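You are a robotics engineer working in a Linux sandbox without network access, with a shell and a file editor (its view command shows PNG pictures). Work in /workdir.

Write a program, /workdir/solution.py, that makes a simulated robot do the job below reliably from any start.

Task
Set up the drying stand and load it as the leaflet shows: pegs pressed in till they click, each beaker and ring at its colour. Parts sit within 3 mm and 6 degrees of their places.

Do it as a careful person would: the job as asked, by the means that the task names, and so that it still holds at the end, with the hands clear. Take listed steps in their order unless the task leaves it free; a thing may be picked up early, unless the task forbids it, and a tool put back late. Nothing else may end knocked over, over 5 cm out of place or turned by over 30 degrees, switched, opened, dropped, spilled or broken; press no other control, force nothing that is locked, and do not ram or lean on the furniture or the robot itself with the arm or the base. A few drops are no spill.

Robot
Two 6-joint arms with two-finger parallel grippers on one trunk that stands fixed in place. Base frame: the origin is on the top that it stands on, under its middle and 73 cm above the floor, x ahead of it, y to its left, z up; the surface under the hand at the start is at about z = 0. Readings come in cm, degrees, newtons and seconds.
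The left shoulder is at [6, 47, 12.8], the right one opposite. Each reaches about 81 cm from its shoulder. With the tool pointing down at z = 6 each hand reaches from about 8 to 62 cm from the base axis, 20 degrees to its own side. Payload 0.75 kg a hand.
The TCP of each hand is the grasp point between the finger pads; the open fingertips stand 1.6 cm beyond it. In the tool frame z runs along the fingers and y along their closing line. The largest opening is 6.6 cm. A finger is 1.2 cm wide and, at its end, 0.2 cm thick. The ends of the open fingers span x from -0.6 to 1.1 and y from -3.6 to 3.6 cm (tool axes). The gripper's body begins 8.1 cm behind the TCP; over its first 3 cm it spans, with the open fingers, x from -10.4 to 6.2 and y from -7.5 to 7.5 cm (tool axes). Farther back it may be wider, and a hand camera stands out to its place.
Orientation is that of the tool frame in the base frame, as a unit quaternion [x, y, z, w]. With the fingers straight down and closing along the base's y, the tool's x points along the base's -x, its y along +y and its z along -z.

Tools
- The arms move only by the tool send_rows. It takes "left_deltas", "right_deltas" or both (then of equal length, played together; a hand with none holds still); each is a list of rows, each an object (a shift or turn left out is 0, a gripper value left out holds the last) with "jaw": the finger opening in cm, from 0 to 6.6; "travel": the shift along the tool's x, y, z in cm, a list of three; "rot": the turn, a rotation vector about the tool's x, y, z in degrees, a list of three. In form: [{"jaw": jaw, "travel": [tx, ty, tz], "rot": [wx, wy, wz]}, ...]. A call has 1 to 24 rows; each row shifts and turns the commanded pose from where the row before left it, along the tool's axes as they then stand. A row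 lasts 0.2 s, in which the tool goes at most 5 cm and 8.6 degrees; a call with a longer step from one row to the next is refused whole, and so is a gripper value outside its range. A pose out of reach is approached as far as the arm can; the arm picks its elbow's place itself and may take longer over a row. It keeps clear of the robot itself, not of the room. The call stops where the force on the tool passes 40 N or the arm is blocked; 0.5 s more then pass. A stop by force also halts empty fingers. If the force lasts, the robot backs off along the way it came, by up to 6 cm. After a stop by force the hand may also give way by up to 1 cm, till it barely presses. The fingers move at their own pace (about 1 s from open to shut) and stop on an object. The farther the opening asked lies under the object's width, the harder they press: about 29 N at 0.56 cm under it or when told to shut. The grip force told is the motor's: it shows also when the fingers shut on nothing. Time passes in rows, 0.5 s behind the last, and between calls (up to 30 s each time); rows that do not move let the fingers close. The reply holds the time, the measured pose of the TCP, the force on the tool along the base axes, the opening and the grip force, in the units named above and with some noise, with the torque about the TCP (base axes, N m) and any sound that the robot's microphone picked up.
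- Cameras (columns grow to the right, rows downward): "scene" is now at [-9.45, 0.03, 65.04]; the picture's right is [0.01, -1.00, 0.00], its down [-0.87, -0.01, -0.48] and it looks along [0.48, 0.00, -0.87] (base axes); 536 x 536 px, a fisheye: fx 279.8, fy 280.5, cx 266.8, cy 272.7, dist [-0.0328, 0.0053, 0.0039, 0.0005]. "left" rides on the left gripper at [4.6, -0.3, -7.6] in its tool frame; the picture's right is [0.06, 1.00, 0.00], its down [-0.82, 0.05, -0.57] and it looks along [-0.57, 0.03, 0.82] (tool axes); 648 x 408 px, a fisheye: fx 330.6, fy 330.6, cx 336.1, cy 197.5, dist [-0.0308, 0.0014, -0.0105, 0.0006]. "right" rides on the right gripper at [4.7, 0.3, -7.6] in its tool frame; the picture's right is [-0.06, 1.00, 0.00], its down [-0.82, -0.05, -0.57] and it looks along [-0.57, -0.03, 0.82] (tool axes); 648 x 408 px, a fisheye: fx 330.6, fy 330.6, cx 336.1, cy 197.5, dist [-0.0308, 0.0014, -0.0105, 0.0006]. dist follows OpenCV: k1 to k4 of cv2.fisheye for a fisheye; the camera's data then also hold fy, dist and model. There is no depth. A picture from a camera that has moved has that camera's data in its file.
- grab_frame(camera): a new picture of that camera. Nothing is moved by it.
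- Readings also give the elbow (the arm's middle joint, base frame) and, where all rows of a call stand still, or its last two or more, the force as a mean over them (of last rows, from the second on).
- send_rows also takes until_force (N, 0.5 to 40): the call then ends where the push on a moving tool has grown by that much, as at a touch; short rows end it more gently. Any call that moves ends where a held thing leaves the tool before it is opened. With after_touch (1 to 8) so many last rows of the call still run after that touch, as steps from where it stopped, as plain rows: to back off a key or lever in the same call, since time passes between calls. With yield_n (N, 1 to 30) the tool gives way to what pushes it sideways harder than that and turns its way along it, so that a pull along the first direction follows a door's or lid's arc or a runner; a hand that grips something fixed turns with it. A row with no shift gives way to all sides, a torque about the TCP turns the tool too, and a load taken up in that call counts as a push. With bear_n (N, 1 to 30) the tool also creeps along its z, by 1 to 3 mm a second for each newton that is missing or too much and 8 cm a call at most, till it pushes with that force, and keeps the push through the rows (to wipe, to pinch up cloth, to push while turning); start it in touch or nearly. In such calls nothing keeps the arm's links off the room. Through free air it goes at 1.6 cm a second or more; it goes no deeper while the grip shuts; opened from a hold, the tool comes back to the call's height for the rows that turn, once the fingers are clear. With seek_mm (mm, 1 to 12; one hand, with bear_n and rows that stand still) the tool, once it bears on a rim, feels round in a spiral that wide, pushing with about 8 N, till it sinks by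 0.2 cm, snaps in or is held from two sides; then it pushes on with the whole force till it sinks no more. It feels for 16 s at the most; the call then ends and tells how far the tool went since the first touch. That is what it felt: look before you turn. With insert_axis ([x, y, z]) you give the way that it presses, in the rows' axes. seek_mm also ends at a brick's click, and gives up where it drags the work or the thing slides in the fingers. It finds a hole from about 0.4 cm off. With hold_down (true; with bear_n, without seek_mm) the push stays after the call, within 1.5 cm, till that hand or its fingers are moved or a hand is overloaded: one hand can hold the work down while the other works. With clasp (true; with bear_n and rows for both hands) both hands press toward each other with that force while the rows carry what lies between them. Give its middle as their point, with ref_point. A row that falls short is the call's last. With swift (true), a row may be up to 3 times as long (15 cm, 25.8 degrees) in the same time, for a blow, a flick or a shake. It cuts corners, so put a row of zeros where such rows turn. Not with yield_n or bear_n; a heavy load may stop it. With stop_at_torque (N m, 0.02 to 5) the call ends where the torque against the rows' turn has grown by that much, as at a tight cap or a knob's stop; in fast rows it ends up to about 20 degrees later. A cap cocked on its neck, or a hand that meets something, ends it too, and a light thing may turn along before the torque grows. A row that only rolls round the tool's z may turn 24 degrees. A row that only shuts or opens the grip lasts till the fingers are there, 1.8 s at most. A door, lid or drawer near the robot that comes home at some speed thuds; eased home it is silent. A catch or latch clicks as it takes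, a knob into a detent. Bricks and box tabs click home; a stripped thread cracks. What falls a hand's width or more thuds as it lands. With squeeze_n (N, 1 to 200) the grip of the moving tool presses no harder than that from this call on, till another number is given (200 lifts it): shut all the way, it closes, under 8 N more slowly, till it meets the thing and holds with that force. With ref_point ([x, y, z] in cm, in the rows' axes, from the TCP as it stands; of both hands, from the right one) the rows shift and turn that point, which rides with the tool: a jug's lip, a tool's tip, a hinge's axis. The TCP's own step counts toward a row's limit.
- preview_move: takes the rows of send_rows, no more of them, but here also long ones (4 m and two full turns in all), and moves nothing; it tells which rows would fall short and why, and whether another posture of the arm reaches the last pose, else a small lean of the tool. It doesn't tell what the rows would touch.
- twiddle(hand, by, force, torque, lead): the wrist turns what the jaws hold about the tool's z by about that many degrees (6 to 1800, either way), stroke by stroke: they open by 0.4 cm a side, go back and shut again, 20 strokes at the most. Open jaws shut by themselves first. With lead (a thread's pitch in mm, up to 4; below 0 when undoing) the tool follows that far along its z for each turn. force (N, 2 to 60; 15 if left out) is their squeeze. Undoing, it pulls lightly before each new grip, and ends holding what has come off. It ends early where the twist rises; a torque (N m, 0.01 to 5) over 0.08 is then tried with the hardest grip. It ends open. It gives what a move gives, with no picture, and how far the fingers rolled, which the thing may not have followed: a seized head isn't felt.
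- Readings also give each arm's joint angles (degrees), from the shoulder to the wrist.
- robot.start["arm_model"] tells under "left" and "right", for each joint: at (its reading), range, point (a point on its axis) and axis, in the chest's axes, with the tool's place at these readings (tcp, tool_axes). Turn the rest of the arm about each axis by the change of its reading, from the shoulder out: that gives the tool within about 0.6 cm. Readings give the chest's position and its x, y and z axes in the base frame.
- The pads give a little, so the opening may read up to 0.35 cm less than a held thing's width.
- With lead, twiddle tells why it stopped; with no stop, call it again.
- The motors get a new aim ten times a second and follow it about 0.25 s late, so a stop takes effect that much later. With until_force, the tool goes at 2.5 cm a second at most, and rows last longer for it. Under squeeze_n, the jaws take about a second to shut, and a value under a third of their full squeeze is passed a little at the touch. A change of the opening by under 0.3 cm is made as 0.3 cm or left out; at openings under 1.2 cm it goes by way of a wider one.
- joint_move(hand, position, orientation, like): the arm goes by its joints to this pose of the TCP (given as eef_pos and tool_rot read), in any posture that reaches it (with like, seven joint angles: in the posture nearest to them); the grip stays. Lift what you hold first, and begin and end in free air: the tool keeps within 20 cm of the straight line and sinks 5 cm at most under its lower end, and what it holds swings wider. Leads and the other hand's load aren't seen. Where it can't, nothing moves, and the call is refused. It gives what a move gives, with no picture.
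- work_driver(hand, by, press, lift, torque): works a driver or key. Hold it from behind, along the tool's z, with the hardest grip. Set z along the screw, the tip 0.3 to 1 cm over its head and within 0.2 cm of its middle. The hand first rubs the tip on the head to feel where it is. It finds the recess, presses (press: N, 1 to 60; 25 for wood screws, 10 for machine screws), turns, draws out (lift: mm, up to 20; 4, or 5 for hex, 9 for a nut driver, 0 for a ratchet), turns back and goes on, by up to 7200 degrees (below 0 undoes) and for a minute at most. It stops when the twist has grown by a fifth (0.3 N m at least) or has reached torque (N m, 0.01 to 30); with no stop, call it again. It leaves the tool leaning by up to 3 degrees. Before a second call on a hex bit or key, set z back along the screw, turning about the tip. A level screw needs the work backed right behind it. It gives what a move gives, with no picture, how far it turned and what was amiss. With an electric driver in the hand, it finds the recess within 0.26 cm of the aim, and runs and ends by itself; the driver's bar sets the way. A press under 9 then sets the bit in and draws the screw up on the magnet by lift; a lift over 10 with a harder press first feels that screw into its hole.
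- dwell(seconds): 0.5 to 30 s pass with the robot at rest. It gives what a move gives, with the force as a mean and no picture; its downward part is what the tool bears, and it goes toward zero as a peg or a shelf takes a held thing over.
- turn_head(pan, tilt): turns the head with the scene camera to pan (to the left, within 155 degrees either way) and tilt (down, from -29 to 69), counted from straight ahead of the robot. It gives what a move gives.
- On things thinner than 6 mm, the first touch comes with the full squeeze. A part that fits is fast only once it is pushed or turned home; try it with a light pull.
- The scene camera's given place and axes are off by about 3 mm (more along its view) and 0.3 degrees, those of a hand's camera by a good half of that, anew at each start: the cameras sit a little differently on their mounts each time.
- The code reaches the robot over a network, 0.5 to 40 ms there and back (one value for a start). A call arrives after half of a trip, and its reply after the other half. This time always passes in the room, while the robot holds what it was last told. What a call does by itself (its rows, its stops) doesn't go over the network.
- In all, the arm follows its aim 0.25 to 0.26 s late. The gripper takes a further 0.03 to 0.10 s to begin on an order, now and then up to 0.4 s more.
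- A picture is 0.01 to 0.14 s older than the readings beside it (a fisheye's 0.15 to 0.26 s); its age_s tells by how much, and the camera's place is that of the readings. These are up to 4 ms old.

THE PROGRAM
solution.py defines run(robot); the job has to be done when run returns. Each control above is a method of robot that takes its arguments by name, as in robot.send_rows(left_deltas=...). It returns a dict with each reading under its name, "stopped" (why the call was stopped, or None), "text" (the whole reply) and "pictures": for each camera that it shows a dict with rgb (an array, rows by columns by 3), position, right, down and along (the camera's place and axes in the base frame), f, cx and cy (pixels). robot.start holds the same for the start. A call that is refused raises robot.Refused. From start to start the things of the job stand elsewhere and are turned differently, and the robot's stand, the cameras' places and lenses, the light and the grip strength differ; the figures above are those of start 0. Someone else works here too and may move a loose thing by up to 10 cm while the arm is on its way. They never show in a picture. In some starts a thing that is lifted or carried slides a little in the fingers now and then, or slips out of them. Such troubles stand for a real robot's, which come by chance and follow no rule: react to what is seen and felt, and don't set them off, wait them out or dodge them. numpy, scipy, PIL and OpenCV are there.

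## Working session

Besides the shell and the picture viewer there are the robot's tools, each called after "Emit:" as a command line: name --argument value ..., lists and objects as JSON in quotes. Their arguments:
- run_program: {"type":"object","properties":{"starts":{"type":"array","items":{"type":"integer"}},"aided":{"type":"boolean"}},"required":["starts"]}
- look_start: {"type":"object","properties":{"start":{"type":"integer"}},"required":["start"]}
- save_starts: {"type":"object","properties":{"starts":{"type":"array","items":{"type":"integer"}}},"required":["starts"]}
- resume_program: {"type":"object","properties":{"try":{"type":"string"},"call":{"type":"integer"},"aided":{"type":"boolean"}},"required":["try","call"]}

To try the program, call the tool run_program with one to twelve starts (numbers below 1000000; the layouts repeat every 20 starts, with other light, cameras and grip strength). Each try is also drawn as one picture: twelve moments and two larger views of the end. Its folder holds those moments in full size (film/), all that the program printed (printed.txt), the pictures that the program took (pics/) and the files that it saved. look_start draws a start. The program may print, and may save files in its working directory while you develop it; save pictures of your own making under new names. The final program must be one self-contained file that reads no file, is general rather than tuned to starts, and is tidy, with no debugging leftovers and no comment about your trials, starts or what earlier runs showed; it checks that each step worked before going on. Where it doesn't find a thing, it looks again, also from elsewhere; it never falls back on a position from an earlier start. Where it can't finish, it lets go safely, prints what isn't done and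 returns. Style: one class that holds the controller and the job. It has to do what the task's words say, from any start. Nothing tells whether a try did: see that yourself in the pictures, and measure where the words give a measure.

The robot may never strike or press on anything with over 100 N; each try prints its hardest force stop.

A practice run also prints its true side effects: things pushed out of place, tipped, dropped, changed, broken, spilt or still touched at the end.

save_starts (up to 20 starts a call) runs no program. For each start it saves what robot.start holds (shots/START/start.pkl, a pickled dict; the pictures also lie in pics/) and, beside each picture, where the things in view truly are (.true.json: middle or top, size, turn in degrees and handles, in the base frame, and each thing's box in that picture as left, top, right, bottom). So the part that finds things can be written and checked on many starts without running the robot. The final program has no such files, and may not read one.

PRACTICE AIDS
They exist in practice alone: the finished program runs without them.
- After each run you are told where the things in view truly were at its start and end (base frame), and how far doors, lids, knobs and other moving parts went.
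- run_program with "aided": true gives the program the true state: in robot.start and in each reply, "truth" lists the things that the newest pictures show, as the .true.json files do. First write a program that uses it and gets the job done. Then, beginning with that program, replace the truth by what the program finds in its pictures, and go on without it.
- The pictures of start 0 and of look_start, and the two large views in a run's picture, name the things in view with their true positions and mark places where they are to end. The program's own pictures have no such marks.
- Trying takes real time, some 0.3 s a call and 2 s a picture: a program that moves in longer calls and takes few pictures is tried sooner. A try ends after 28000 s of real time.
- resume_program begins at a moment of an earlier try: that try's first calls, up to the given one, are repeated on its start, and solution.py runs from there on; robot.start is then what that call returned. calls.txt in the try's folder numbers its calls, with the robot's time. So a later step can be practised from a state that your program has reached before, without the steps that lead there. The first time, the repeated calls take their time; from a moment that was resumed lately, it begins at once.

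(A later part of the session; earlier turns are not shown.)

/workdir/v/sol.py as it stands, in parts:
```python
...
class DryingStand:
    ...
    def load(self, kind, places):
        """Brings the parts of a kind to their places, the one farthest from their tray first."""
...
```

```bash
cd /workdir && sed -n 1,390p src/b_ctl.py
```

```text
class DryingStand:
    """Controller and job. A step that goes amiss raises RuntimeError, and is then tried anew."""

    def __init__(self, robot):
        self.robot, self.now = robot, robot.start
        self.arms = {hand: make_arm(robot.start['arm_model'][hand], robot.start['chest position']) for hand in HANDS}
        for hand, arm in self.arms.items():
            arm.command, arm.load = self.joints(hand), None
        self.gains = {camera: np.ones(3, np.float32) for camera in ('scene', *HANDS)}
        self.stand, self.peg_tray, self.beaker_tray = make_stand(), make_peg_tray(), make_beaker_tray()
        self.supports = [self.beaker_tray, self.peg_tray, self.stand]
        self.parts = [make_part(kind, 'white' if 'peg' in kind else colour) for kind, places in STEPS for colour in places]
        self.work, self.stand_confirmed = self.parts[0], False

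    # ------------------------------------------------------------ readings

    def joints(self, hand):
        """The joint readings, made finer with the reading of the tool's place."""
        arm = self.arms[hand]
        q = np.radians(self.now[f'{hand}_joint angles'])[arm.used]
        tool, points, axes = chain(arm, q)
        J = jacobian(tool[:3, 3], points, axes)[:3]
        return q + J.T @ np.linalg.solve(J @ J.T + 10 * np.eye(3), self.now[f'{hand}_eef_pos'] - tool[:3, 3])

    def tool(self, hand):
        """The tool's true pose."""
        return true_chain(self.arms[hand], self.joints(hand))[0]

    def opening(self, hand):
        return self.now[f'{hand}_opening']

    def pressure(self, hand):
        """How hard the tool seems to press down; the joints' friction shows in this."""
        return self.now[f'{hand}_ft_force'][2]

    def holder(self, part):
        return next((hand for hand, arm in self.arms.items() if arm.load is part), None)

    def resting(self):
        """The parts that are in no hand and whose places are known."""
        return [part for part in self.parts if part.pose is not None and not self.holder(part)]

    def call(self, control, **arguments):
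        """Uses a control, and notes when the peg at work is heard to snap into its hole or to pop out of it."""
        reply = control(**arguments)
        heard = reply['text'].partition('heard:')[2]
        if 'peg' in self.work.kind and heard:
            self.work.clicked = ('snap' in heard or 'click' in heard or self.work.clicked) and 'pop' not in heard
        return reply

    # ------------------------------------------------------------ moving

    def send(self, hand, commands, jaw=None, pace=1.0, rest=2, steady=False):
        """Leads the joints' commands through a path."""
        arm, rows = self.arms[hand], []
        for command in commands:
            way = chain(arm, np.linspace(arm.command, command, 9))[0]
            moves = twist(np.linalg.inv(way[:-1]) @ way[1:]).reshape(8, 2, 3)
            count = int(8 * (np.linalg.norm(moves, axis=2).max(0) / [4.5, np.radians(8)]).max() / pace) + 1
            way = chain(arm, np.linspace(arm.command, command, count + 1))[0]
            rows += [{'travel': move[:3].tolist(), 'rot': np.degrees(move[3:]).tolist()}
                     for move in twist(np.linalg.inv(way[:-1]) @ way[1:])]
            arm.command = command
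        rows += [{'travel': [0, 0, 0]} for _ in range(rest)]
        if jaw is not None:
            rows[0]['jaw'] = float(jaw)
        for first in range(0, len(rows), 24):
            self.now = self.call(self.robot.send_rows, **{f'{hand}_deltas': rows[first:first + 24]})
            if self.now['stopped']:
                break
        q = self.joints(hand)
        if arm.load:
            arm.load.pose = self.tool(hand) @ arm.hold
        if self.now['stopped']:
            arm.command = q
            raise RuntimeError(self.now['stopped'])
        if not steady:
            arm.command = q + np.clip(arm.command - q, -PLAY, PLAY)

    def relax(self, hand):
        """Commands the joints to where they are, so that the tool no longer pushes on anything."""
        self.send(hand, [self.joints(hand)])

    def follow(self, hand, path, **options):
        """Moves the joints through a path, leading each by its play in the way that it goes."""
        q, commands = self.joints(hand), []
        lead = self.arms[hand].command - q
        for goal in path:
            lead = np.where(np.abs(goal - q) > PLAY / 2, np.sign(goal - q) * PLAY, lead)
            commands.append(goal + lead)
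            q = goal
        self.send(hand, commands, **options)

    def glide(self, hand, goal, pace=0.4):
        """Takes the tool straight to a pose."""
        for _ in range(2):
            start = self.tool(hand)
            way = twist(np.linalg.inv(start) @ goal)
            shares = np.linspace(0, 1, int(np.linalg.norm(way[:3]) / 1.5) + 2)[1:, None]
            line = start @ pose(shares * way[:3], shares * way[3:])
            self.follow(hand, solve_joints(self.arms[hand], line, seed=self.joints(hand))[0], pace=pace)
            print('   glide', (goal - self.tool(hand))[:3, 3] * 10, self.now[f'{hand}_ft_force'])  # dbg
            if apart(self.tool(hand), goal) < 0.7:
                return
        if apart(self.tool(hand), goal) > 1.5:
            self.relax(hand)
            raise RuntimeError(f'something is in the way of the {hand} hand')

    def creep(self, hand, point, target, way=-UP):
        """Leads a point of the tool frame along a way to a target, in small steps that steer it onto that line.

        Going one way only keeps the joints' friction steady. Gives how far short and how far aside the point ends."""
        arm, last, push = self.arms[hand], np.inf, 0.0
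        for _ in range(50):
            q = self.joints(hand)
            tool, points, axes = true_chain(arm, q)
            miss = target - carry(tool, point)[0]
            gap = miss @ way
            aside = np.linalg.norm(miss - gap * way)
            print('   creep %.1f' % (gap * 10), (miss - gap * way) * 10, self.now[f'{hand}_ft_force'], '%.1f' % push)  # dbg
            if gap < last - 0.1:
                last, push = gap, 0.0
            if gap < (0.15 if aside < 0.08 else 0.06) or push > CREEP_LIMIT:
                break
            J = jacobian(target - miss, points, axes)
            ahead = min(np.clip(0.5 - 3 * aside, 0.1, 0.35), max(gap, 0.12))
            step = np.linalg.solve(J, np.r_[ahead * way + 0.7 * max(aside - 0.02, 0) * unit(miss - gap * way), 0, 0, 0])
            if abs(step[0]) > PLAY[0] / 4:
                step[0] += np.sign(step[0]) * max(PLAY[0] / 2 - np.sign(step[0]) * (arm.command[0] - q[0]), 0)
            self.send(hand, [arm.command + step], rest=0, steady=True)
            if self.pressure(hand) > FRICTION:
                push += ahead / np.sum((way @ J[:3]) ** 2 / STIFFNESS)
        if gap > 0.25:
            self.relax(hand)
        return gap, aside

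    def grip(self, hand, jaw, squeeze=200):
        self.now = self.call(self.robot.send_rows, **{f'{hand}_deltas': [{'jaw': jaw}]}, squeeze_n=squeeze)

    def clearance(self, points, ignore=None, skim=1.0):
        """How far each set of points stays from all that is there; heights over level tops count skim-fold."""
        x, y, z = np.moveaxis(points.astype(np.float32), -1, 0)
        posts = [[(-4, 0, 6, 100)], [(*carry(self.stand.pose, np.r_[CUP, 0])[0, :2], 1.2, SLAB_TOP + CUP_HEIGHT)]]
        posts += [columns(part) for part in self.resting() if part is not ignore]
        gaps = np.minimum(skim * z, 50 + 0.4 * z - x)
        for px, py, radius, top in np.vstack(posts).astype(np.float32):
            gaps = np.minimum(gaps, np.maximum(np.hypot(x - px, y - py) - radius, z - top))
        low = z < 6
        for support in self.supports:
            for deck in support.decks:
                beside = deck_gap(support.pose, deck, points[low])
                gaps[low] = np.minimum(gaps[low], np.maximum(beside, skim * (z[low] - deck[:, 2].max())))
        return gaps.min(-1)

    def travel(self, hand, goal, jaw=None, margin=1.5):
        """Goes to the joint readings goal, no higher than it takes to pass over everything."""
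        arm = self.arms[hand]
        shape = gripper_points(max(self.opening(hand), jaw or 0))[::2]
        if arm.load:
            shape = np.vstack([shape, carry(arm.hold, body_points(arm.load))])
        ends = np.array([self.joints(hand), goal])
        tools = true_chain(arm, ends)[0]
        lowest = carry(tools, shape)[..., 2].min(1)
        reaches = np.linalg.norm((tools[:, :3, 3] - arm.points[0])[:, :2], axis=1)
        for level in np.r_[np.arange(lowest.min(), 22, 1.5), 22]:
            tops = ends - np.outer(np.maximum(level - lowest, 0) / reaches, np.eye(6)[1])
            gaps = self.clearance(carry(true_chain(arm, np.linspace(*tops, 20))[0], shape))
            if gaps.min() >= min(margin, gaps[0], gaps[-1]) - 0.05 and gaps.min() > 0.6:
                break
        self.follow(hand, [*tops, goal], jaw=jaw)

    def park(self, hand):
        goal = pose((24, 36 * np.sign(self.arms[hand].points[0, 1]), 27), (0, np.pi, 0))
        if apart(self.tool(hand), goal) > 5:
            self.travel(hand, solve_joints(self.arms[hand], goal)[0], margin=3)

    def make_room(self, hand):
        """Takes the other hand out of this one's way."""
        self.park(HANDS[1 - HANDS.index(hand)])

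    # ------------------------------------------------------------ looking

    def look(self, camera):
        """Takes a picture; the view holds the camera's true pose and the pixels that it is blind at."""
        picture = self.call(self.robot.grab_frame, camera=camera)['pictures'][camera]
        axes = np.transpose([picture['right'], picture['down'], picture['along']])
        view = SimpleNamespace(camera=camera, image=picture['rgb'] * self.gains[camera], maps={},
                               pose=pose(picture['position'], Rotation.from_matrix(axes).as_rotvec()),
                               focal=np.array([picture['f'], picture['fy']]), dist=np.array(picture['dist']),
                               centre=np.array([picture['cx'], picture['cy']]))
        blind = np.ones(view.image.shape[:2], np.uint8)
        cv2.circle(blind, view.centre.astype(int).tolist(), int(view.focal[0]), 0, -1)
        if camera in HANDS:
            view.read, view.q, view.tool = view.pose, self.joints(camera), self.tool(camera)
            view.pose = true_camera(self.arms[camera], view.q, view.read)
            for finger in finger_sections(self.opening(camera), FINGER[:, 0]):
                fill(blind, outline(view, carry(view.tool, finger.reshape(-1, 3)))[1], 1)
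        view.blind = cv2.dilate(blind, np.ones((9, 9))) > 0
        return view

    def layers(self, view, thing):
        """What lies behind a thing in a view, as tones, and the pixels at which it would be hidden."""
        def distance(one):
            if self.holder(one):
                return -5
            return 500 if one.decks or one.pose is None else np.linalg.norm((one.pose - view.pose)[:2, 3])

        backdrop, front = (np.zeros(view.blind.shape, np.uint8) for _ in range(2))
        for other in sorted(self.supports + self.parts, key=distance, reverse=True):
            fixed = other.done and 'peg' in other.kind
            if other is thing or other.pose is None or (fixed and thing is self.stand):
                continue
            threaded = fixed and thing.kind == 'ring' and thing.pose is not None and apart(other.pose, thing.pose) < 3
            paint(view, other, other.pose, front if threaded or distance(other) < distance(thing) - 1.5 else backdrop)
        return backdrop, view.blind | (cv2.dilate(front, np.ones((5, 5))) > 0)

    def measure(self, view, thing, spread, poses=None, count=3, reaches=(8, 5, 3, 2)):
        """The best fit of a thing to a view: from its known pose or, if poses are given, the likeliest of them."""
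        backdrop, hidden = self.layers(view, thing)
        starts = [thing.pose] if poses is None else best_poses(view, thing, poses, hidden, count)
        fits = [fit_pose(view, thing, start, spread, backdrop, hidden, reaches) for start in starts]
        return max(fits, key=merit, default=NO_FIT)

    def balance(self, view):
        """Takes out a camera's colour cast, by the stand's grey."""
        tones = np.zeros(view.blind.shape, np.uint8)
        paint(view, self.stand, self.stand.pose, tones)
        greys = view.image[(tones == TONES.index('stone')) & ~view.blind]
        change = np.divide(COLOURS['stone'], np.median(greys, 0)).astype(np.float32)
        self.gains[view.camera] = self.gains[view.camera] * change / change.mean()
        view.image, view.maps = view.image * change / change.mean(), {}

    def height_under(self, points):
        """Height of what things at these points would rest on."""
        heights = np.zeros(len(points))
        for support in self.supports:
            for deck in support.decks:
                heights = np.maximum(heights, deck[:, 2].max() * (deck_gap(support.pose, deck, points) < 0))
        return heights

    def shift(self, thing, T):
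        """Gives a thing a new pose, and takes along what rests on it."""
        for part in self.resting() if thing.decks else ():
            if deck_gap(thing.pose, thing.decks[0], part.pose[:3, 3]) < 0:
                part.pose = T @ np.linalg.inv(thing.pose) @ part.pose
        thing.pose = T

    def sight(self, view, thing):
        """Measures a resting thing near where it is thought to be. Gives None if too little of it is in view."""
        spread = NEAR_LEVEL if thing.decks else LYING if lies(thing.pose) else STANDING
        fit = self.measure(view, thing, spread)
        if fit.size < 20:
            return None
        if fit.share < 0.85:
            poses = None if thing.decks else pose_grid((0, 0, 0), 2.0, 0.15) @ thing.pose
            fit = better(fit, *(self.measure(view, thing, spread, poses, 2, reaches) for reaches in (WIDE[1:], NARROW)))
        print('   sight', thing.name, '%.2f' % fit.share, fit.count, twist(np.linalg.inv(thing.pose) @ fit.pose) * [10, 10, 10, 57, 57, 57])  # dbg
        if fit.share < 0.55:
            return False
        self.shift(thing, fit.pose)
        return True

    def search(self, view, thing, centre):
        """Seeks a thing all round a point; a part may stand or lie."""
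        if thing.decks:
            poses = pose_grid(centre * [1, 1, 0], 13, 0.5, heading(thing.pose) + np.radians(np.arange(-45, 46, 3)))
            fit = self.measure(view, thing, ON_LEVEL, poses, 2, WIDE)
        else:
            fit, others = NO_FIT, [part.pose[:3, 3] for part in self.resting() if part.name == thing.name and part is not thing]
            for attitude, spread, step, yaws in ((np.eye(4), STANDING, 0.3, [0]), (lying(thing), LYING, 0.5, range(0, 360, 12))):
                poses = pose_grid(centre, 16, step, np.radians(yaws))
                poses[:, 2, 3] = self.height_under(poses[:, :3, 3])
                for other in others:
                    poses = poses[np.linalg.norm((poses[:, :3, 3] - other)[:, :2], axis=1) > 2]
                fit = max(fit, self.measure(view, thing, spread, poses @ attitude, 5, WIDE[1:]), key=merit)
        print('   search', thing.name, '%.2f' % fit.share, fit.count, None if fit.pose is None else (fit.pose[:3, 3], lean(fit.pose)))  # dbg
        if fit.share < 0.65 or merit(fit) < 3.8:
            return False
        self.shift(thing, fit.pose)
        return True

    def check_hold(self, hand, view):
        """Measures how the part lies in the fingers, where it may have slid or turned."""
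        arm = self.arms[hand]
        fit = self.measure(view, arm.load, IN_HAND)
        if fit.share < 0.8:
            slides = box(np.linspace(-1, 1, 9), [0], np.linspace(-1.5, 2.5, 17))[:, None]
            swings = pose(PAD + slides, np.outer(np.radians(np.arange(-40, 41, 4)), (0, 1, 0))).reshape(-1, 4, 4)
            poses = view.tool @ swings @ pose(-PAD) @ arm.hold
            fit = better(fit, self.measure(view, arm.load, IN_HAND, reaches=WIDE),
                         *(self.measure(view, arm.load, IN_HAND, poses, 3, reaches) for reaches in (WIDE[1:], NARROW)))
        print('   hold', arm.load.name, '%.2f' % fit.share, fit.count, None if fit.pose is None else twist(np.linalg.inv(arm.load.pose) @ fit.pose) * [10, 10, 10, 57, 57, 57], self.opening(hand))  # dbg
        if fit.share > 0.5 and fit.count > 15:
            arm.load.pose, arm.hold = fit.pose, np.linalg.inv(view.tool) @ fit.pose

    def viewpoint(self, hand, target, distance, swing=0, tilt=0, margin=4.0):
        """Joint readings at which the hand camera sees a target well, as near the asked view as can be."""
        arm = self.arms[hand]
        swings, tilts, backs = (a.ravel() for a in np.meshgrid(np.arange(-120, 121, 15), np.arange(-10, 51, 10), (0, 3, 6)))
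        bearing = np.arctan2(*(target - arm.points[0])[1::-1])
        goals = (pose(target, np.outer(bearing + np.radians(swings), UP)) @ leaning(tilts)
                 @ pose(np.outer(distance + backs, (0.26, 0, -0.966)) - CAMERA))
        q, reached = solve_joints(arm, goals)
        costs = np.abs(swings - swing) / 30 + np.abs(tilts - tilt) / 10 + backs / 3 + strain(arm, q, reached)
        for best in np.argsort(costs)[:np.isfinite(costs).sum()]:
            if self.clearance(carry(goals[best], gripper_points(FULL_OPENING))) > margin:
                return q[best]
        return None

    def look_from_above(self, hand, target, swing=0, tilt=0):
        """A view of a place and all round it, or None if the hand can't get there."""
        goal = self.viewpoint(hand, target, 26 - tilt / 8, swing, tilt)
        if goal is None:
            return None
        self.make_room(hand)
        self.travel(hand, goal, jaw=None if self.arms[hand].load else FULL_OPENING, margin=3)
        return self.look(hand)

    def inspect(self, hand, target, swing=0, tilt=0, skip=None):
        """Measures anew all that can be seen from above a place, and seeks what has been moved."""
        view = self.look_from_above(hand, target, swing, tilt)
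        for thing in self.supports + self.resting() if view else ():
            before = thing.pose
            if thing is skip or np.linalg.norm((before[:3, 3] - target)[:2]) > 20 or (thing.done and 'peg' in thing.kind):
                continue
            if self.sight(view, thing) is False:
                self.search(view, thing, before[:3, 3])
            thing.done = thing.done and self.misfit(thing) < 2.2
            if thing.done:
                thing.pose = before
        return view

    def find(self, part):
        """Seeks a part that isn't where it was: from above its last place, then farther and farther from that."""
        last = part.pose[:3, 3] * [1, 1, 0]
        spots = box((14, 27, 40), np.arange(-39, 40, 13), [0])
        spots = spots[np.argsort(np.linalg.norm(spots - last, axis=1))]
        near = [(last, swing, tilt) for swing, tilt in ((0, 0), (0, 30), (70, 20), (-70, 20))]
        for spot, swing, tilt in near + [(spot, 0, 10) for spot in spots]:
            view = self.inspect(nearer_hand(spot), spot + 2 * UP, swing, tilt, skip=part)
            if view and (self.sight(view, part) or self.search(view, part, spot)):
                return
        part.pose = None

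    # ------------------------------------------------------------ getting ready

    def spot(self, view, thing, poses, count, reaches):
        """Finds a thing in a scene view. Gives its pose, or None."""
        fit = self.measure(view, thing, ON_LEVEL, poses, count, reaches)
        print('  ', thing.name, '%.2f' % fit.share, fit.count, None if fit.pose is None else (fit.pose[:3, 3], np.degrees(heading(fit.pose))))  # dbg
        return fit.pose if fit.share > 0.5 else None

    def survey(self):
        """Finds the stand, the trays and the parts with the scene camera."""
        coloured = [part for part in self.parts if part.kind in ('beaker', 'ring')]
        for pan, tilt in ((0, 58), (0, 66), (20, 58), (-20, 58)):
            self.now = self.robot.turn_head(pan=pan, tilt=tilt)
            view = self.look('scene')
            for thing in self.supports + self.parts:
                thing.pose = None
            for support in (self.stand, self.peg_tray):
                poses = np.vstack([pose_grid((30, y, 0), 20, 1.0, np.radians(np.arange(0, 360, 5))) for y in (-26, 0, 26)])
                support.pose = self.spot(view, support, poses, 1, (4, 2, 2))
                if self.stand.pose is not None:
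                    self.balance(view)
            for part in coloured:
                part.pose = self.spot(view, part, pose_grid((32, 0, 0.7), 48, 0.4), 6, (3, 2))
            if all(thing.pose is not None for thing in (self.stand, self.peg_tray, *coloured)):
                break
        else:
            raise RuntimeError('the stand and its parts are not all to be seen')
        for part, socket in zip([part for part in self.parts if part.pose is None], SOCKETS):
            part.pose = self.peg_tray.pose @ pose(socket)
        places = np.array([part.pose[:3, 3] for part in coloured]) * [1, 1, 0]
        long_way = np.linalg.svd(places - places.mean(0))[2][0]
        self.beaker_tray.pose = pose(places.mean(0), np.arctan2(long_way[1], long_way[0]) * UP)
        fit = self.measure(view, self.beaker_tray, ON_LEVEL, reaches=(4, 2, 2))
        if fit.share > 0.5:
            self.beaker_tray.pose = fit.pose

    def study_stand(self, hand):
        """Looks at the empty stand from several sides, and learns from that how the arm truly stands."""
        arm, sightings, misfits = self.arms[hand], [], []
        for along, distance, swing, tilt in CALIBRATION_VIEWS:
            margin = 5 if len(sightings) < 2 else 3
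            goal = self.viewpoint(hand, carry(self.stand.pose, np.array([along, 0, SLAB_TOP]))[0], distance, swing, tilt, margin)
            if goal is None:
                continue
```

```bash
cd /workdir && sed -n 391,773p src/b_ctl.py
```

```text
            self.travel(hand, goal, margin=margin)
            view = self.look(hand)
            poses = pose_grid(self.stand.pose[:3, 3], 9, 0.5, heading(self.stand.pose) + np.radians(np.arange(-20, 21, 2.5)))
            fit = self.measure(view, self.stand, (2, 2, 2, 0.1, 0.1, 0.1), poses, 1, WIDE)
            print(hand, 'calib %.2f' % fit.share, fit.count, None if fit.pose is None else twist(np.linalg.inv(self.stand.pose) @ fit.pose) * [10, 10, 10, 57, 57, 57])  # dbg
            if fit.share < 0.65 or fit.count < 80:
                continue
            if len(sightings) >= 2 and apart(fit.pose, self.stand.pose) > 2:
                return False
            sightings.append(SimpleNamespace(q=view.q, read=view.read, information=fit.information,
                                             stand=np.linalg.inv(view.pose) @ fit.pose))
            misfits = calibrate(arm, sightings, self.stand.pose)
            view.pose = true_camera(arm, view.q, view.read)
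            self.balance(view)
        print(misfits, arm.errors / ERROR_SPREAD)  # dbg
        return np.sum(np.less(misfits, 6)) >= 5

    def calibrate_arm(self, hand):
        """Studies the stand till that has gone well while the stand stayed where it was."""
        for _ in range(4):
            self.make_room(hand)
            studied = self.study_stand(hand)
            self.park(hand)
            fit = self.measure(self.look('scene'), self.stand, ON_LEVEL, reaches=(4, 2, 2))
            print('   stand again %.2f' % fit.share, fit.count, twist(np.linalg.inv(self.stand.pose) @ fit.pose) * [10, 10, 10, 57, 57, 57])  # dbg
            if studied and fit.share > 0.65 and apart(fit.pose, self.stand.pose) < 0.3:
                return
            self.arms[hand].errors = np.zeros(len(ERROR_SPREAD))
            self.survey()
        raise RuntimeError(f'the {hand} arm could not be calibrated')

    # ------------------------------------------------------------ planning

    def stances(self, hand, part, grasp, seat, holds):
        """For each way to hold a part, the best tool pose that has it at a seat, and the cost of that pose."""
        arm, held = self.arms[hand], bool(self.holder(part))
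        spins = pose(turn=np.outer(np.radians(np.arange(0, 360, 10)), UP))
        tools = seat @ spins @ np.linalg.inv(holds)[:, None]
        costs = 0
        for goals in (raised(tools, grasp.entry + 2), tools @ pose(RETREAT), tools):
            q, reached = solve_joints(arm, goals)
            costs = costs + (strain(arm, q, reached, 8 * held) + np.maximum(1 - q[..., 2] / np.radians(55), 0) * 2) * 0.67
        costs += np.abs(q[..., 3]) + 0.2 * np.abs(q[..., 5])
        able = np.isfinite(costs)
        if able.any():
            shape = gripper_points(grasp.opening)
            shape = np.vstack([shape, shape[::3] + RETREAT / 2, shape[1::3] + RETREAT])
            room = self.clearance(carry(tools[able], shape), ignore=part, skim=5)
            costs[able] += np.where(room > (0.1 if held else grasp.room), 4 * np.maximum(1.5 - room, 0) ** 2, np.inf)
        best = np.arange(len(holds)), costs.argmin(1)
        return tools[best], costs[best]

    def plan(self, part, start, seat):
        """The best hand and tool pose to take a part with at one pose so as to bring it to another."""
        grasp, plans = grasp_for(part.kind, lies(start)), [SimpleNamespace(cost=np.inf)]
        holds = np.linalg.inv(pose(grasp.height * UP) @ leaning(np.array(grasp.tilts)) @ pose(-PAD - grasp.depth * UP))
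        for hand in HANDS:
            tools, costs = self.stances(hand, part, grasp, start, holds)
            able = np.isfinite(costs)
            if able.any():
                costs[able] += self.stances(hand, part, grasp, seat, holds[able])[1]
                costs += np.abs(np.abs(grasp.tilts) - grasp.tilts[0]) / 20
                plans += [SimpleNamespace(hand=hand, grasp=grasp, tool=tool, cost=cost) for tool, cost in zip(tools, costs)]
        return min(plans, key=lambda plan: plan.cost)

    def free_spots(self, part, near):
        """Upright poses on the bare table with room all round, the nearest to a point first."""
        spots = box(np.arange(12, 45, 3), np.arange(-30, 31, 3), [0])
        spots = spots[self.clearance(spots[:, None] + 0.3 * UP, ignore=part, skim=100) > 5.5]
        return pose(spots[np.argsort(np.linalg.norm(spots - near, axis=1))])

    def route(self, part):
        """The plan for a part's next move, and the pose to set it down at, unless that move takes it to its seat.

        A lying peg is first stood in the brush cup. Other stopovers, on the table, let a part change hands or turn."""
        end, stopover, fallen = self.seat(part), None, lies(part.pose)
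        if fallen and 'peg' in part.kind:
            end = stopover = self.stand.pose @ pose((*CUP, SLAB_TOP + CUP_HEIGHT))
        plan = self.plan(part, part.pose, end)
        routes = [(plan.cost, plan, stopover)]
        if plan.cost > 6:
            free = self.free_spots(part, np.array([22, 0, 0]))[:16:2]
            spots = list(free) if part.kind in ('beaker', 'ring') else []
            if fallen:
                spots += [spot @ pose(turn=yaw * UP) @ lying(part) for spot in free[::3] for yaw in np.radians(range(0, 360, 45))]
            for spot in spots:
                plan = self.plan(part, part.pose, spot)
                if plan.cost + 3 < routes[0][0]:
                    routes.append((plan.cost + 3 + self.plan(part, spot, end).cost, plan, spot))
            print('   routes', np.sort([route[0] for route in routes])[:5], routes[0][0])  # dbg
        return min(routes, key=lambda route: route[0])[1:]

    # ------------------------------------------------------------ handling

    def seat(self, part):
        return self.stand.pose @ part.place

    def misfit(self, part):
        """How far a part is from its seat, as a share of what it is to be kept within."""
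        miss = np.linalg.inv(self.seat(part)) @ part.pose
        return max(np.hypot(*miss[:2, 3]) / part.grasp.slack, abs(miss[2, 3]) / 0.45, lean(miss) / 3.5)

    def accept(self, part, leeway):
        """Counts a part as done if it sits in its place. A peg is from then on a piece of the stand."""
        part.done = not self.holder(part) and self.misfit(part) < leeway and (part.clicked or 'peg' not in part.kind)
        if part.done and 'peg' in part.kind:
            part.pose = self.seat(part)
            self.stand.pieces += [(tone, carry(part.place, points)) for tone, points in part.pieces if tone != PLAIN]
        return part.done

    def pick(self, part, plan):
        """Grips a part as planned."""
        hand, arm, grasp = plan.hand, self.arms[plan.hand], plan.grasp
        part.grasp = grasp
        print('PICK', part.name, plan.hand, '%.0f' % (180 - lean(np.linalg.inv(part.pose) @ plan.tool)), '%.1f' % plan.cost)  # dbg
        self.make_room(hand)
        before = part.pose
        self.travel(hand, solve_joints(arm, plan.tool @ pose(RETREAT))[0], jaw=grasp.opening)
        if not self.sight(self.look(hand), part):
            self.find(part)
            raise RuntimeError(f'the {part.name} was not where it had been')
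        if apart(part.pose, before) > 1:
            raise RuntimeError(f'the {part.name} has shifted')
        tool, point = part.pose @ np.linalg.inv(before) @ plan.tool, PAD + UP
        self.glide(hand, tool @ pose(-UP))
        if self.creep(hand, point, carry(tool, point)[0], tool[:3, 2])[0] > 0.4:
            raise RuntimeError(f'the fingers met something beside the {part.name}')
        self.grip(hand, 0, grasp.squeeze)
        print('   gripped', self.opening(hand), self.now[f'{hand}_finger_force'])  # dbg
        if abs(self.opening(hand) - grasp.width) > 0.55:
            raise RuntimeError(f'the fingers missed the {part.name}')
        arm.load, arm.hold, arm.floor = part, np.linalg.inv(self.tool(hand)) @ part.pose, part.pose[2, 3]

    def aim(self, hand, seat):
        """The tool pose that has the held part at a seat, with the least turn."""
        arm = self.arms[hand]
        spin = np.linalg.inv(seat) @ self.tool(hand) @ arm.hold
        return seat @ pose(turn=heading(spin) * UP) @ np.linalg.inv(arm.hold)

    def carry_over(self, hand, seat):
        """Lifts the held part and brings it over a seat."""
        arm = self.arms[hand]
        part, height = arm.load, arm.load.grasp.entry + 2
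        rise = arm.floor + height - part.pose[2, 3]
        if rise > 0.5:
            self.glide(hand, raised(self.tool(hand), rise), 0.3)
        self.check_hold(hand, self.look(hand))
        tools, costs = self.stances(hand, part, part.grasp, seat, arm.hold[None])
        if not np.isfinite(costs[0]):
            self.set_aside(hand)
            raise RuntimeError(f'the {part.name} lay badly in the fingers')
        self.travel(hand, solve_joints(arm, raised(tools[0], height))[0])
        arm.floor = seat[2, 3]

    def line_up(self, hand):
        """Measures the held part and the stand in one picture. Gives the part's seat.

        If the stand can't be made out from there, it is looked at from above before the next attempt."""
        part, before, view = self.arms[hand].load, self.stand.pose, self.look(hand)
        self.check_hold(hand, view)
        lost = self.sight(view, self.stand) is False and not self.stand_confirmed
        if lost and not self.search(view, self.stand, before[:3, 3]):
            view = self.inspect(hand, before[:3, 3] + 8 * UP)
            self.stand_confirmed = bool(view and self.sight(view, self.stand))
            raise RuntimeError('the stand could not be made out')
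        if apart(self.seat(part), before @ part.place) > 1:
            raise RuntimeError('the stand has shifted')
        return self.seat(part)

    def lower(self, hand, seat, height):
        """Lowers the held part to a height over a seat. Gives how far short and how far aside it ends."""
        arm = self.arms[hand]
        foot = arm.load.profile[0, 1] * UP
        return self.creep(hand, carry(arm.hold, foot)[0], carry(raised(seat, height), foot)[0])

    def report(self, label, hand, look=True):  # dbg
        arm = self.arms[hand]  # dbg
        part, seat = arm.load, self.seat(arm.load)  # dbg
        print('  ', label, 'read', twist(np.linalg.inv(seat) @ part.pose)[:3] * 10, 'lean', (np.linalg.inv(seat) @ part.pose)[:2, 2] * 57, 'e', np.degrees(arm.command - self.joints(hand)), self.now[f'{hand}_ft_force'])  # dbg
        if look:  # dbg
            view = self.look(hand)  # dbg
            fit, stand = self.measure(view, part, IN_HAND), self.measure(view, self.stand, NEAR_LEVEL)  # dbg
            seen = np.linalg.inv(stand.pose @ part.place) @ fit.pose  # dbg
            print('  ', label, 'SEEN %.2f' % fit.share, seen[:3, 3] * 10, 'lean', seen[:2, 2] * 57, 'slip', twist(np.linalg.inv(part.pose) @ fit.pose) * [10, 10, 10, 57, 57, 57])  # dbg

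    def press(self, hand):
        """Pushes the held peg down, harder and harder till it has clicked, and steers it upright meanwhile.

        For the push, each joint is led by just what it yields under it, so that the peg isn't forced sideways."""
        arm, part = self.arms[hand], self.arms[hand].load
        goal, point, ending = self.aim(hand, self.seat(part)), carry(arm.hold, part.grasp.height * UP)[0], 0
        for _ in range(26):
            tool, points, axes = true_chain(arm, self.joints(hand))
            miss = np.r_[(carry(goal, point) - carry(tool, point))[0, :2], 0, twist(goal @ np.linalg.inv(tool))[3:]]
            hard = self.pressure(hand) > PRESS_LIMIT
            ending += bool(ending or hard or part.clicked)
            print('   press', miss * [10, 10, 10, 57, 57, 57], 'z %.1f' % ((part.pose - self.seat(part))[2, 3] * 10), self.now[f'{hand}_ft_force'])  # dbg
            if ending > 8 or (ending > 1 and np.linalg.norm(miss * [1, 1, 1, 2, 2, 0]) < 0.1):
                break
            J = jacobian(carry(tool, point)[0], points, axes)
            push = PRESS_STEP * (ending <= 1 and not hard)
            self.send(hand, [arm.command + np.linalg.solve(J, 0.6 * miss) - push * J[2] / STIFFNESS], steady=True)

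    def release(self, hand):
        """Opens the fingers and draws back to where the hand camera sees what they held."""
        arm = self.arms[hand]
        self.relax(hand)
        self.grip(hand, arm.load.grasp.opening)
        arm.load = None
        self.glide(hand, self.tool(hand) @ pose(RETREAT))

    def thread(self, hand, seat):
        """Lowers a beaker or ring over its peg onto the slab, anew if it lands beside its place."""
        part = self.arms[hand].load
        for attempt in range(3):
            self.glide(hand, raised(self.aim(hand, seat), 2), 0.3)
            seat = seat if attempt else self.line_up(hand)
            gap, aside = self.lower(hand, seat, 0.1)
            if aside < 0.8 * part.grasp.slack:
                break
        return gap < 0.25

    def enter(self, hand, seat):
        """Lowers a peg's pin into its hole, or the brush into its cup; the brush feels about for the mouth."""
        part = self.arms[hand].load
        self.lower(hand, seat, part.grasp.entry + 0.35)
        seat = self.line_up(hand)
        if 'peg' in part.kind:
            return self.lower(hand, seat, part.grasp.guided)[0] < 0.25
        ahead = unit(self.tool(hand)[:3, 2] * [1, 1, 0])
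        for away, left in MOUTH_OFFSETS:
            aimed = pose(away * ahead + left * np.cross(UP, ahead)) @ seat
            if self.lower(hand, aimed, part.grasp.guided)[0] < 0.25:
                self.glide(hand, raised(self.tool(hand), (seat - part.pose)[2, 3] + 0.3), 0.2)
                return True
            self.glide(hand, raised(self.tool(hand), 1), 0.3)
        return False

    def insert(self, hand):
        """Brings the held part over its place on the stand and lowers it there; a peg till its pin is in the hole."""
        part = self.arms[hand].load
        self.carry_over(hand, self.seat(part))
        seat = self.line_up(hand)
        self.glide(hand, raised(self.aim(hand, seat), part.grasp.entry + 1), 0.3)
        lowered = self.thread(hand, seat) if part.kind in ('beaker', 'ring') else self.enter(hand, seat)
        self.stand_confirmed = False
        if not lowered:
            raise RuntimeError(f'the {part.name} did not go into its place')

    def put(self, hand):
        """Puts the held part into its place, lets go and measures where it sits."""
        part = self.arms[hand].load
        if 'peg' not in part.kind or apart(part.pose, self.seat(part)) > 0.85:
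            self.insert(hand)
        self.report('before', hand, DEBUG_LOOK)  # dbg
        if 'peg' in part.kind:
            self.press(hand)
        self.release(hand)
        view = self.look(hand)
        self.sight(view, self.stand)
        if part.clicked or part.kind == 'brush':
            part.pose = self.seat(part)
        seen = self.sight(view, part)
        print('   PLACED', part.name, seen, part.clicked, twist(np.linalg.inv(self.seat(part)) @ part.pose)[:3] * 10, 'lean %.1f' % lean(part.pose))  # dbg
        if not seen and not part.clicked:
            self.find(part)

    def set_down(self, hand, spot):
        """Sets the held part down at a stopover."""
        self.carry_over(hand, spot)
        self.check_hold(hand, self.look(hand))
        self.glide(hand, raised(self.aim(hand, spot), 2.5), 0.3)
        self.lower(hand, spot, 0.1)
        self.release(hand)

    def set_aside(self, hand):
        """Lays the held part down on a free spot, whichever way it lies in the fingers."""
        part = self.arms[hand].load
        for spot in self.free_spots(part, part.pose[:3, 3] * [1, 1, 0]):
            tool = self.tool(hand)
            points = np.vstack([carry(part.pose, body_points(part)), carry(tool, gripper_points(part.grasp.opening))])
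            tool = pose(spot[:3, 3] - np.r_[part.pose[:2, 3], points[:, 2].min() - 0.2]) @ tool
            q, reached = solve_joints(self.arms[hand], raised(tool, 3))
            if reached and self.clearance(carry(tool, gripper_points(part.grasp.opening)), skim=5) > 0.5:
                self.travel(hand, q)
                self.glide(hand, tool)
                break
        self.release(hand)

    def recover(self):
        """After a setback: frees the hands, and seeks a part that has slipped out of one."""
        for hand, arm in self.arms.items():
            part = arm.load
            if part:
                self.send(hand, [], rest=5)
                if self.opening(hand) < part.grasp.width - 0.8:
                    arm.load = None
                    self.find(part)
            elif self.clearance(carry(self.tool(hand), gripper_points(self.opening(hand)))) < 0.8:
                self.grip(hand, min(self.opening(hand) + 2.5, FULL_OPENING))
                self.glide(hand, self.tool(hand) @ pose(RETREAT))

    # ------------------------------------------------------------ the job

    def advance(self, part):
        """Takes a part one move nearer to its place."""
        if not self.holder(part):
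            plan, part.stopover = self.route(part)
            if not np.isfinite(plan.cost):
                self.find(part)
                raise RuntimeError(f'no hand can take the {part.name} as it lies')
            self.pick(part, plan)
        if part.stopover is None:
            self.put(self.holder(part))
        else:
            self.set_down(self.holder(part), part.stopover)

    def bring(self, part):
        """Works at a part till it sits in its place; the margin on what the task allows shrinks with each attempt."""
        self.work = part
        for attempt in range(14):
            try:
                self.recover()
                if part.pose is None:
                    break
                if self.accept(part, min(1 + attempt / 10, 1.6)):
                    return
                self.advance(part)
            except (RuntimeError, self.robot.Refused) as setback:
                print(f'Setback: {setback}')
        raise RuntimeError(f'the {part.name} could not be brought to its place')

    def load(self, kind, places):
        """Brings the parts of a kind to their places, the one farthest from their tray first."""
        parts = [part for part in self.parts if part.kind == kind]
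        places = {colour: pose((x, y, SLAB_TOP + PEG_LIFT * ('peg' in kind))) for colour, (x, y) in places.items()}
        middle = np.mean([part.pose[:3, 3] for part in parts], 0)
        self.inspect(nearer_hand(middle), middle + 2 * UP)
        for colour in sorted(places, key=lambda colour: -apart(self.stand.pose @ places[colour], parts[0].pose)):
            fitting = [part for part in parts if part.place is None and part.name in (kind, f'{colour} {kind}')]
            if len(fitting) > 1:
                fitting.sort(key=lambda part: self.plan(part, part.pose, self.stand.pose @ places[colour]).cost)
            fitting[0].place = places[colour]
            self.bring(fitting[0])

    def review(self):
        """Looks over the loaded stand, and puts right what has left its place."""
        for _ in range(3):
            middle = self.stand.pose[:3, 3]
            self.inspect(nearer_hand(middle), middle + 4 * UP)
            astray = [part for part in self.parts if not part.done]
            for part in self.parts:  # dbg
                print('   REVIEW', part.name, twist(np.linalg.inv(self.seat(part)) @ part.pose)[:3] * 10, 'lean %.1f' % lean(part.pose))  # dbg
            if not astray:
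                break
            for part in astray:
                self.bring(part)

    def stand_clear(self):
        """Lays down what is still held, and takes both hands away."""
        for hand, arm in self.arms.items():
            try:
                if arm.load and not arm.load.clicked:
                    self.set_aside(hand)
                elif arm.load:
                    self.release(hand)
                self.park(hand)
            except (RuntimeError, self.robot.Refused) as setback:
                print(f'The {hand} hand could not stand clear: {setback}')

    def run(self):
        try:
            self.survey()
            for hand in HANDS:
                self.calibrate_arm(hand)
            for kind, places in STEPS:
                self.load(kind, places)
            self.review()
        except (RuntimeError, self.robot.Refused) as reason:
            print(f'Giving up: {reason}')
        self.stand_clear()
        undone = [part.name for part in self.parts if not part.done]
        print(f'Not in its place: {", ".join(undone)}' if undone else 'The drying stand is set up and loaded.')
```

```bash
cd /workdir && cat t18.py; echo ------; cat src/z_dev.py; echo ------; cat src/zz_run.py; echo -----; cat build.sh; echo -----; cat exp_full.py; echo ----; cat exp_b.py; echo ----; cat edit.py; sed -n 322,336p src/a_head.py
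```

```text
from dv import *
import fake
def setup(i):
    r=fake.Fake(i); job=S.DryingStand(r)
    import io,contextlib
    with contextlib.redirect_stdout(io.StringIO()): job.survey()
    k=0
    for kind,places in S.STEPS:
        for c,(x,y) in places.items():
            p=job.parts[k]; k+=1; p.place=S.pose((x,y,2))
    return job
if __name__=='__main__':
    np.set_printoptions(precision=1)
    for i in map(int,sys.argv[1:]):
        job=setup(i); b=job.parts[-1]
        for p in job.parts[:-1]: p.pose=job.seat(p)
        g=b.grasp; tilts=np.array([20,25,30,35,40,45,50,55,60,70,80])
        holds=np.linalg.inv(S.pose(g.height*S.UP)@S.leaning(tilts)@S.pose(-S.PAD-g.depth*S.UP))
        print(i,'brush',b.pose[:2,3],'cup',job.seat(b)[:2,3],'yaw %.0f'%np.degrees(S.heading(job.stand.pose)))
        for h in S.HANDS:
            a,c=job.stances(h,b,g,b.pose,holds)[1],job.stances(h,b,g,job.seat(b),holds)[1]
            if np.isfinite(a).any(): print('   ',h,'take',a,'put',c)
------


class Logged:
    def __init__(s, robot):
        import pickle
        s._r = robot; s.start = robot.start; s.Refused = robot.Refused
        s._f = open('log.pkl', 'wb'); s._n = 0; s.truth = robot.start.get('truth')
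        s._put('start', {}, robot.start)
    def _put(s, name, kw, r):
        import pickle
        d = {k: v for k, v in r.items() if k != 'pictures'}
        d['pictures'] = {c: {k: v for k, v in p.items() if k != 'rgb'} for c, p in r.get('pictures', {}).items()}
        pickle.dump((s._n, name, kw, d), s._f); s._f.flush()
    def __getattr__(s, name):
        f = getattr(s._r, name)
        def call(**kw):
            r = f(**kw); s._n += 1
            s._put(name, kw, r)
            if r.get('truth'): s.truth = r['truth']
            if name == 'grab_frame': print(f'[{s._n} {kw["camera"]}]')
            else:
                extra = [l for l in r['text'].split('\n') if not l.startswith(('time', 'left', 'right', 'chest', 'head', 'stops so far'))]
                if extra or r['stopped']: print(f'[{s._n}]', r['stopped'], extra)
            return r
        return call


def _instrument(job, robot):
    import pickle
    out = open('fits.pkl', 'wb'); plain = job.measure
    def measure(view, thing, *a, **k):
        fit = plain(view, thing, *a, **k)
        state = {i: (None if t.pose is None else t.pose.copy()) for i, t in enumerate(job.supports + job.parts)}
        index = [i for i, t in enumerate(job.supports + job.parts) if t is thing][0]
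        loads = {h: [i for i, t in enumerate(job.supports + job.parts) if t is arm.load] for h, arm in job.arms.items()}
        pickle.dump(dict(call=view.call, view={k_: v for k_, v in vars(view).items() if k_ not in ('image', 'maps', 'blind')}, blind=np.packbits(view.blind),
                         gains=job.gains[view.camera], index=index, state=state, loads=loads, fit=vars(fit), spread=a[0] if a else None), out); out.flush()
        return fit
    job.measure = measure; plain_look = job.look
    def look(camera):
        view = plain_look(camera); view.call = robot._n
        return view
    job.look = look
    for name in ('advance', 'put'):
        def wrap(*a, _f=getattr(job, name), **k):
            _save(job, robot)
            return _f(*a, **k)
        setattr(job, name, wrap)


def _save(job, robot):
    import pickle
    state = {k: v for k, v in vars(job).items() if k not in ('robot', 'now') and not callable(v)}
    pickle.dump(state, open(f'state_{robot._n}.pkl', 'wb'))
    print('   (state', robot._n, ')')


def _restore(job, path):
    import pickle
    vars(job).update(pickle.load(open(path, 'rb')))


def run(robot):
    np.set_printoptions(precision=2, suppress=True, linewidth=190)
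    import builtins, time
    dbg = open('dbg.txt', 'w')
    def both(*a, **k):
        builtins.print(*a, **k, file=dbg, flush=True)
        if str(a[0]).startswith(('Setback', 'Giving', 'Not in', 'The ')): builtins.print(*a)
    globals()['print'] = both
    robot = Logged(robot)
    job = DryingStand(robot)
    _instrument(job, robot)
    began = time.time()
    EXPERIMENT(job, robot)
    print('The try took %.0f s, cpu %.0f s' % (time.time() - began, time.process_time()))
------


def run(robot):
    DryingStand(robot).run()
-----
#!/bin/bash
# build.sh final | build.sh dev [experiment file]
cd /workdir
if [ "$1" = final ]; then cat src/[a-y]_*.py src/zz_run.py | python3 strip.py > solution.py; else cat src/[a-y]_*.py src/z_dev.py ${2:-exp_full.py} > solution.py; fi
python3 -m py_compile solution.py && wc -l solution.py
-----


def EXPERIMENT(job, robot):
    job.run()
----


def EXPERIMENT(job, robot):
    import glob
    best = None
    for run, call in RESUMES:
        import pickle
        with open(f'/workdir/runs/{run}/log.pkl', 'rb') as f:
            while True:
                n, name, kw, d = pickle.load(f)
                if n == call - 1: break
        miss = sum(np.abs(np.subtract(d[k], robot.start[k])).sum() for k in ('left_eef_pos', 'right_eef_pos') if k in d)
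        if best is None or miss < best[0]: best = (miss, run, call)
    print('The state', best)
    _restore(job, f'/workdir/runs/{best[1]}/state_{best[2]}.pkl')
    job.stand_confirmed = False
    part = job.parts[-1]; fresh = make_part('brush', 'green')
    for k in ('pieces', 'probes', 'profile', 'flatten', 'grasp'): setattr(part, k, getattr(fresh, k))
    part.place = pose((*CUP, SLAB_TOP)); job.peg_tray.pieces = make_peg_tray().pieces
    try:
        job.bring(part); job.review()
    except RuntimeError as e: print('Giving up', e)
    job.stand_clear()

RESUMES = [('014_start41', 481), ('014_start49', 476), ('014_start53', 462)]
----
"""source editing helpers"""
import re
class Src:
    def __init__(s,name): s.p='/workdir/src/'+name; s.s=open(s.p).read()
    def __enter__(s): return s
    def __exit__(s,t,*a):
        if t is None: open(s.p,'w').write(s.s)
    def rep(s,a,b,n=1):
        assert s.s.count(a)>=1 and (n==0 or s.s.count(a)==n),(s.s.count(a),a); s.s=s.s.replace(a,b)
    def span(s,name):
        m=re.search(r'^    def %s\(self.*?(?=\n    def |\n    # -----|\Z)'%name,s.s,re.S|re.M) or re.search(r'^def %s\(.*?(?=\n\ndef |\n\n# -----|\Z)'%name,s.s,re.S|re.M)
        assert m,name; return m
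    def method(s,name,new):
        m=s.span(name); s.s=s.s[:m.start()]+new.strip('\n')+'\n'+s.s[m.end():] if new else s.s[:m.start()]+s.s[m.end()+1:]
    def after(s,name,new):
        m=s.span(name); s.s=s.s[:m.end()]+('\n' if new.strip('\n').startswith(' ') else '\n\n')+new.strip('\n')+'\n'+s.s[m.end():]
            r, z = r0 + t * (r1 - r0), z0 + t * (z1 - z0)
            probe_sets += [probes(tone, circle(max(r - 0.3, 0.1), z, count=int(2 + 4 * r))),
                           probes(tone, circle(r + 0.6, z, count=12), -1, circle(1, 0, count=12))]
    radius, top = profile[-1]
    if kind == 'ring':
        probe_sets += [probes(tone, circle(0.6, 0.8, count=6), -1), probes(tone, circle(radius + 0.8, 0.8, count=12), -1)]
    else:
        for r, z, side in ((radius, top, 1), (profile[:, 0].max(), 0, -1)):
            outward = unit(circle(1, side, count=12))
            probe_sets.append(probes(tone, circle(r, z, count=12) + 0.7 * outward, -1, outward))
    name = kind if tone in ('white', 'green') else f'{tone} {kind}'
    return make_thing(name, pieces, probe_sets, kind=kind, profile=profile, grasp=grasp_for(kind, False),
                      flatten={'white': 0, 'green': -0.8}.get(tone, 0.7), place=None, clicked=False)
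```

```bash
cd /workdir && time python3 t18.py 2 10 0 5; ls runs/018_start50 | head -30; grep -n "brush" runs/018_start50/dbg.txt | head -20
```

```text
2 brush [ 25.5 -27.2] cup [37.4 11.9] yaw 86
    left take [inf inf inf inf inf inf inf inf inf 5.7 inf] put [3.3 3.3 3.4 4.  4.  3.9 3.8 3.7 3.5 2.9 2.7]
    right take [0.  0.3 0.8 0.8 0.9 0.9 1.  1.  1.1 1.3 1.5] put [inf inf 4.7 inf inf inf inf inf inf inf inf]
10 brush [ 27.4 -29.1] cup [39.1 11.5] yaw 85
    right take [0.  0.2 0.8 0.9 0.9 0.9 1.  1.  1.1 1.3 1.7] put [inf inf  6. inf inf inf inf inf inf inf inf]
0 brush [ 25.7 -28.7] cup [16.5  4.4] yaw 147
    right take [0.1 0.3 0.8 0.9 0.9 0.9 1.  1.  1.1 1.3 1.7] put [3.4 3.7 3.9 4.8 inf inf inf inf inf inf inf]
5 brush [ 26.4 -27.6] cup [24.  -5.8] yaw -174
    right take [0.  0.2 0.8 0.9 0.9 0.9 1.  1.  1.1 1.3 1.5] put [3.2 3.2 3.4 4.1 4.  3.9 3.8 3.6 3.3 3.2 3. ]
calls.txt
dbg.txt
film
film.png
fits.pkl
log.pkl
pics
printed.txt
solution.py
state_105.pkl
state_133.pkl
state_142.pkl
state_175.pkl
state_183.pkl
state_221.pkl
state_258.pkl
state_269.pkl
state_303.pkl
state_312.pkl
state_342.pkl
state_350.pkl
state_370.pkl
state_378.pkl
state_401.pkl
state_41.pkl
state_413.pkl
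state_432.pkl
state_458.pkl
state_470.pkl
state_489.pkl
766:   search brush 0.05 2 (array([ 26.04, -30.35,   1.26]), np.float64(86.5099393353026))
769:   sight brush 1.00 24 [-0.51 -3.36  0.06  0.09  0.05 -0.  ]
770:Setback: no hand can take the brush as it lies
775:   search brush 0.14 6 (array([ 28.66, -24.94,   1.33]), np.float64(86.48164342248054))
778:   sight brush 1.00 22 [-0.23  0.26  0.15  0.04 -0.06  0.  ]
779:Setback: no hand can take the brush as it lies
784:   search brush 0.12 5 (array([ 25.54, -29.97,   1.28]), np.float64(86.25657642729878))
787:   sight brush 1.00 23 [ 0.19 -0.3   0.08  0.02  0.02 -0.  ]
788:Setback: no hand can take the brush as it lies
793:   search brush 0.03 1 (array([ 30.79, -23.54,   1.31]), np.float64(86.16952243481694))
796:   sight brush 1.00 24 [ 0.13  0.03  0.02  0.14 -0.07  0.  ]
797:Setback: no hand can take the brush as it lies
802:   search brush 0.15 6 (array([ 28.85, -24.93,   1.31]), np.float64(86.15238017323979))
805:   sight brush 1.00 23 [-0.41  0.22  0.02 -0.13  0.16 -0.  ]
806:Setback: no hand can take the brush as it lies
811:   search brush 0.08 3 (array([ 23.7 , -32.83,   1.24]), np.float64(86.13012222502077))
814:   sight brush 1.00 24 [ 0.31 -0.1  -0.    0.17 -0.11 -0.  ]
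815:Setback: no hand can take the brush as it lies
820:   search brush 0.12 5 (array([ 25.49, -29.81,   1.29]), np.float64(86.11425170776421))
823:   sight brush 1.00 22 [-0.14  0.26  0.09  0.01 -0.03  0.  ]
real	0m17.818s
user	0m15.766s
sys	0m2.100s
```

View /workdir/shots/10/pics/000_scene.png

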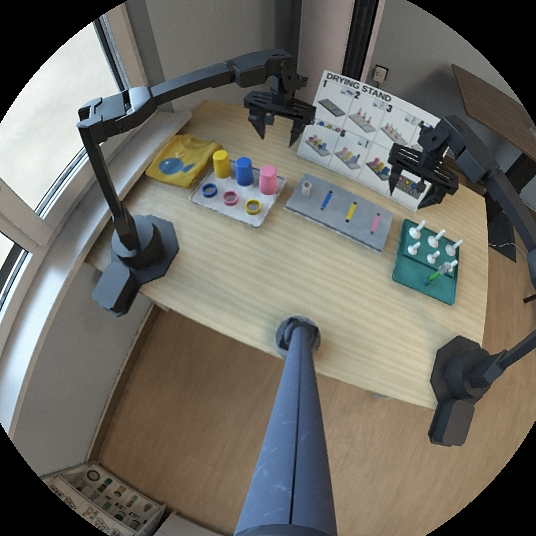

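```bash
cd /workdir && grep -n -A14 "PICK brush" runs/018_start32/dbg.txt | cut -c1-150 | head -40; ls runs/018_start32/pics | tail -12; python3 - <<'E'
import json
d=json.load(open('/workdir/shots/10/pics/000_scene.true.json'))
for t in (d if isinstance(d,list) else d.get('things',d)):
    if 'brush' in str(t): print(t)
E
```

```text
715:PICK brush right 30 4.9
716-[528 right]
717-   sight brush 1.00 30 [ 0.91 -0.76 -0.75 -0.1  -0.06  0.  ]
718-   glide [-1.41 -3.04 -2.04] [5.9, 9.7, -2.1]
719-   creep 13.3 [-1.47 -1.42  0.84] [5.9, 9.7, -2.1] 0.0
720-   creep 12.6 [-0.89 -0.5   0.3 ] [5.2, 9.2, -2.4] 0.0
721-   creep 10.0 [-0.23 -0.17  0.1 ] [6.5, 8.9, -1.9] 0.0
722-   creep 7.4 [-0.37 -0.23  0.14] [4.4, 7.6, -0.9] 0.0
723-   creep 4.1 [ 0.3  -0.19  0.11] [5.8, 8.0, -1.0] 0.0
724-   creep 1.4 [-0.15 -0.18  0.11] [3.7, 7.4, -1.2] 0.0
725-   gripped 1.15 31.3
726-   (state 535 )
727-   glide [2.06 2.69 1.14] [-0.4, 0.7, -6.7]
728-[537 right]
729-   hold brush 1.00 65 [-0.42  0.93  0.78  0.81  0.63 -0.  ] 1.15
587_right.json
587_right.png
593_right.json
593_right.png
621_right.json
621_right.png
623_right.json
623_right.png
625_right.json
625_right.png
628_left.json
628_left.png
{'name': 'small green brush', 'centre': [27.0, -28.5, 6.8], 'size': [2.1, 2.1, 12.2], 'yaw': -90.0, 'tilt': 0, 'foot_top_z': [0.7, 12.9], 'box': [428, 262, 451, 282]}
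```

```bash
cd /workdir && python3 - <<'E'
import cv2,numpy as np
a=[cv2.imread(f'runs/018_start32/pics/{n}_right.png') for n in (528,537)]
cv2.imwrite('v/a.png',np.vstack(a))
E
```

```text
[ WARN:0@0.009] global loadsave.cpp:275 findDecoder imread_('runs/018_start32/pics/528_right.png'): can't open/read file: check file path/integrity
[ WARN:0@0.009] global loadsave.cpp:275 findDecoder imread_('runs/018_start32/pics/537_right.png'): can't open/read file: check file path/integrity
Traceback (most recent call last):
  File "<stdin>", line 3, in <module>
cv2.error: OpenCV(4.12.0) :-1: error: (-5:Bad argument) in function 'imwrite'
> Overload resolution failed:
>  - img data type = object is not supported
>  - Expected Ptr<cv::UMat> for argument 'img'
```

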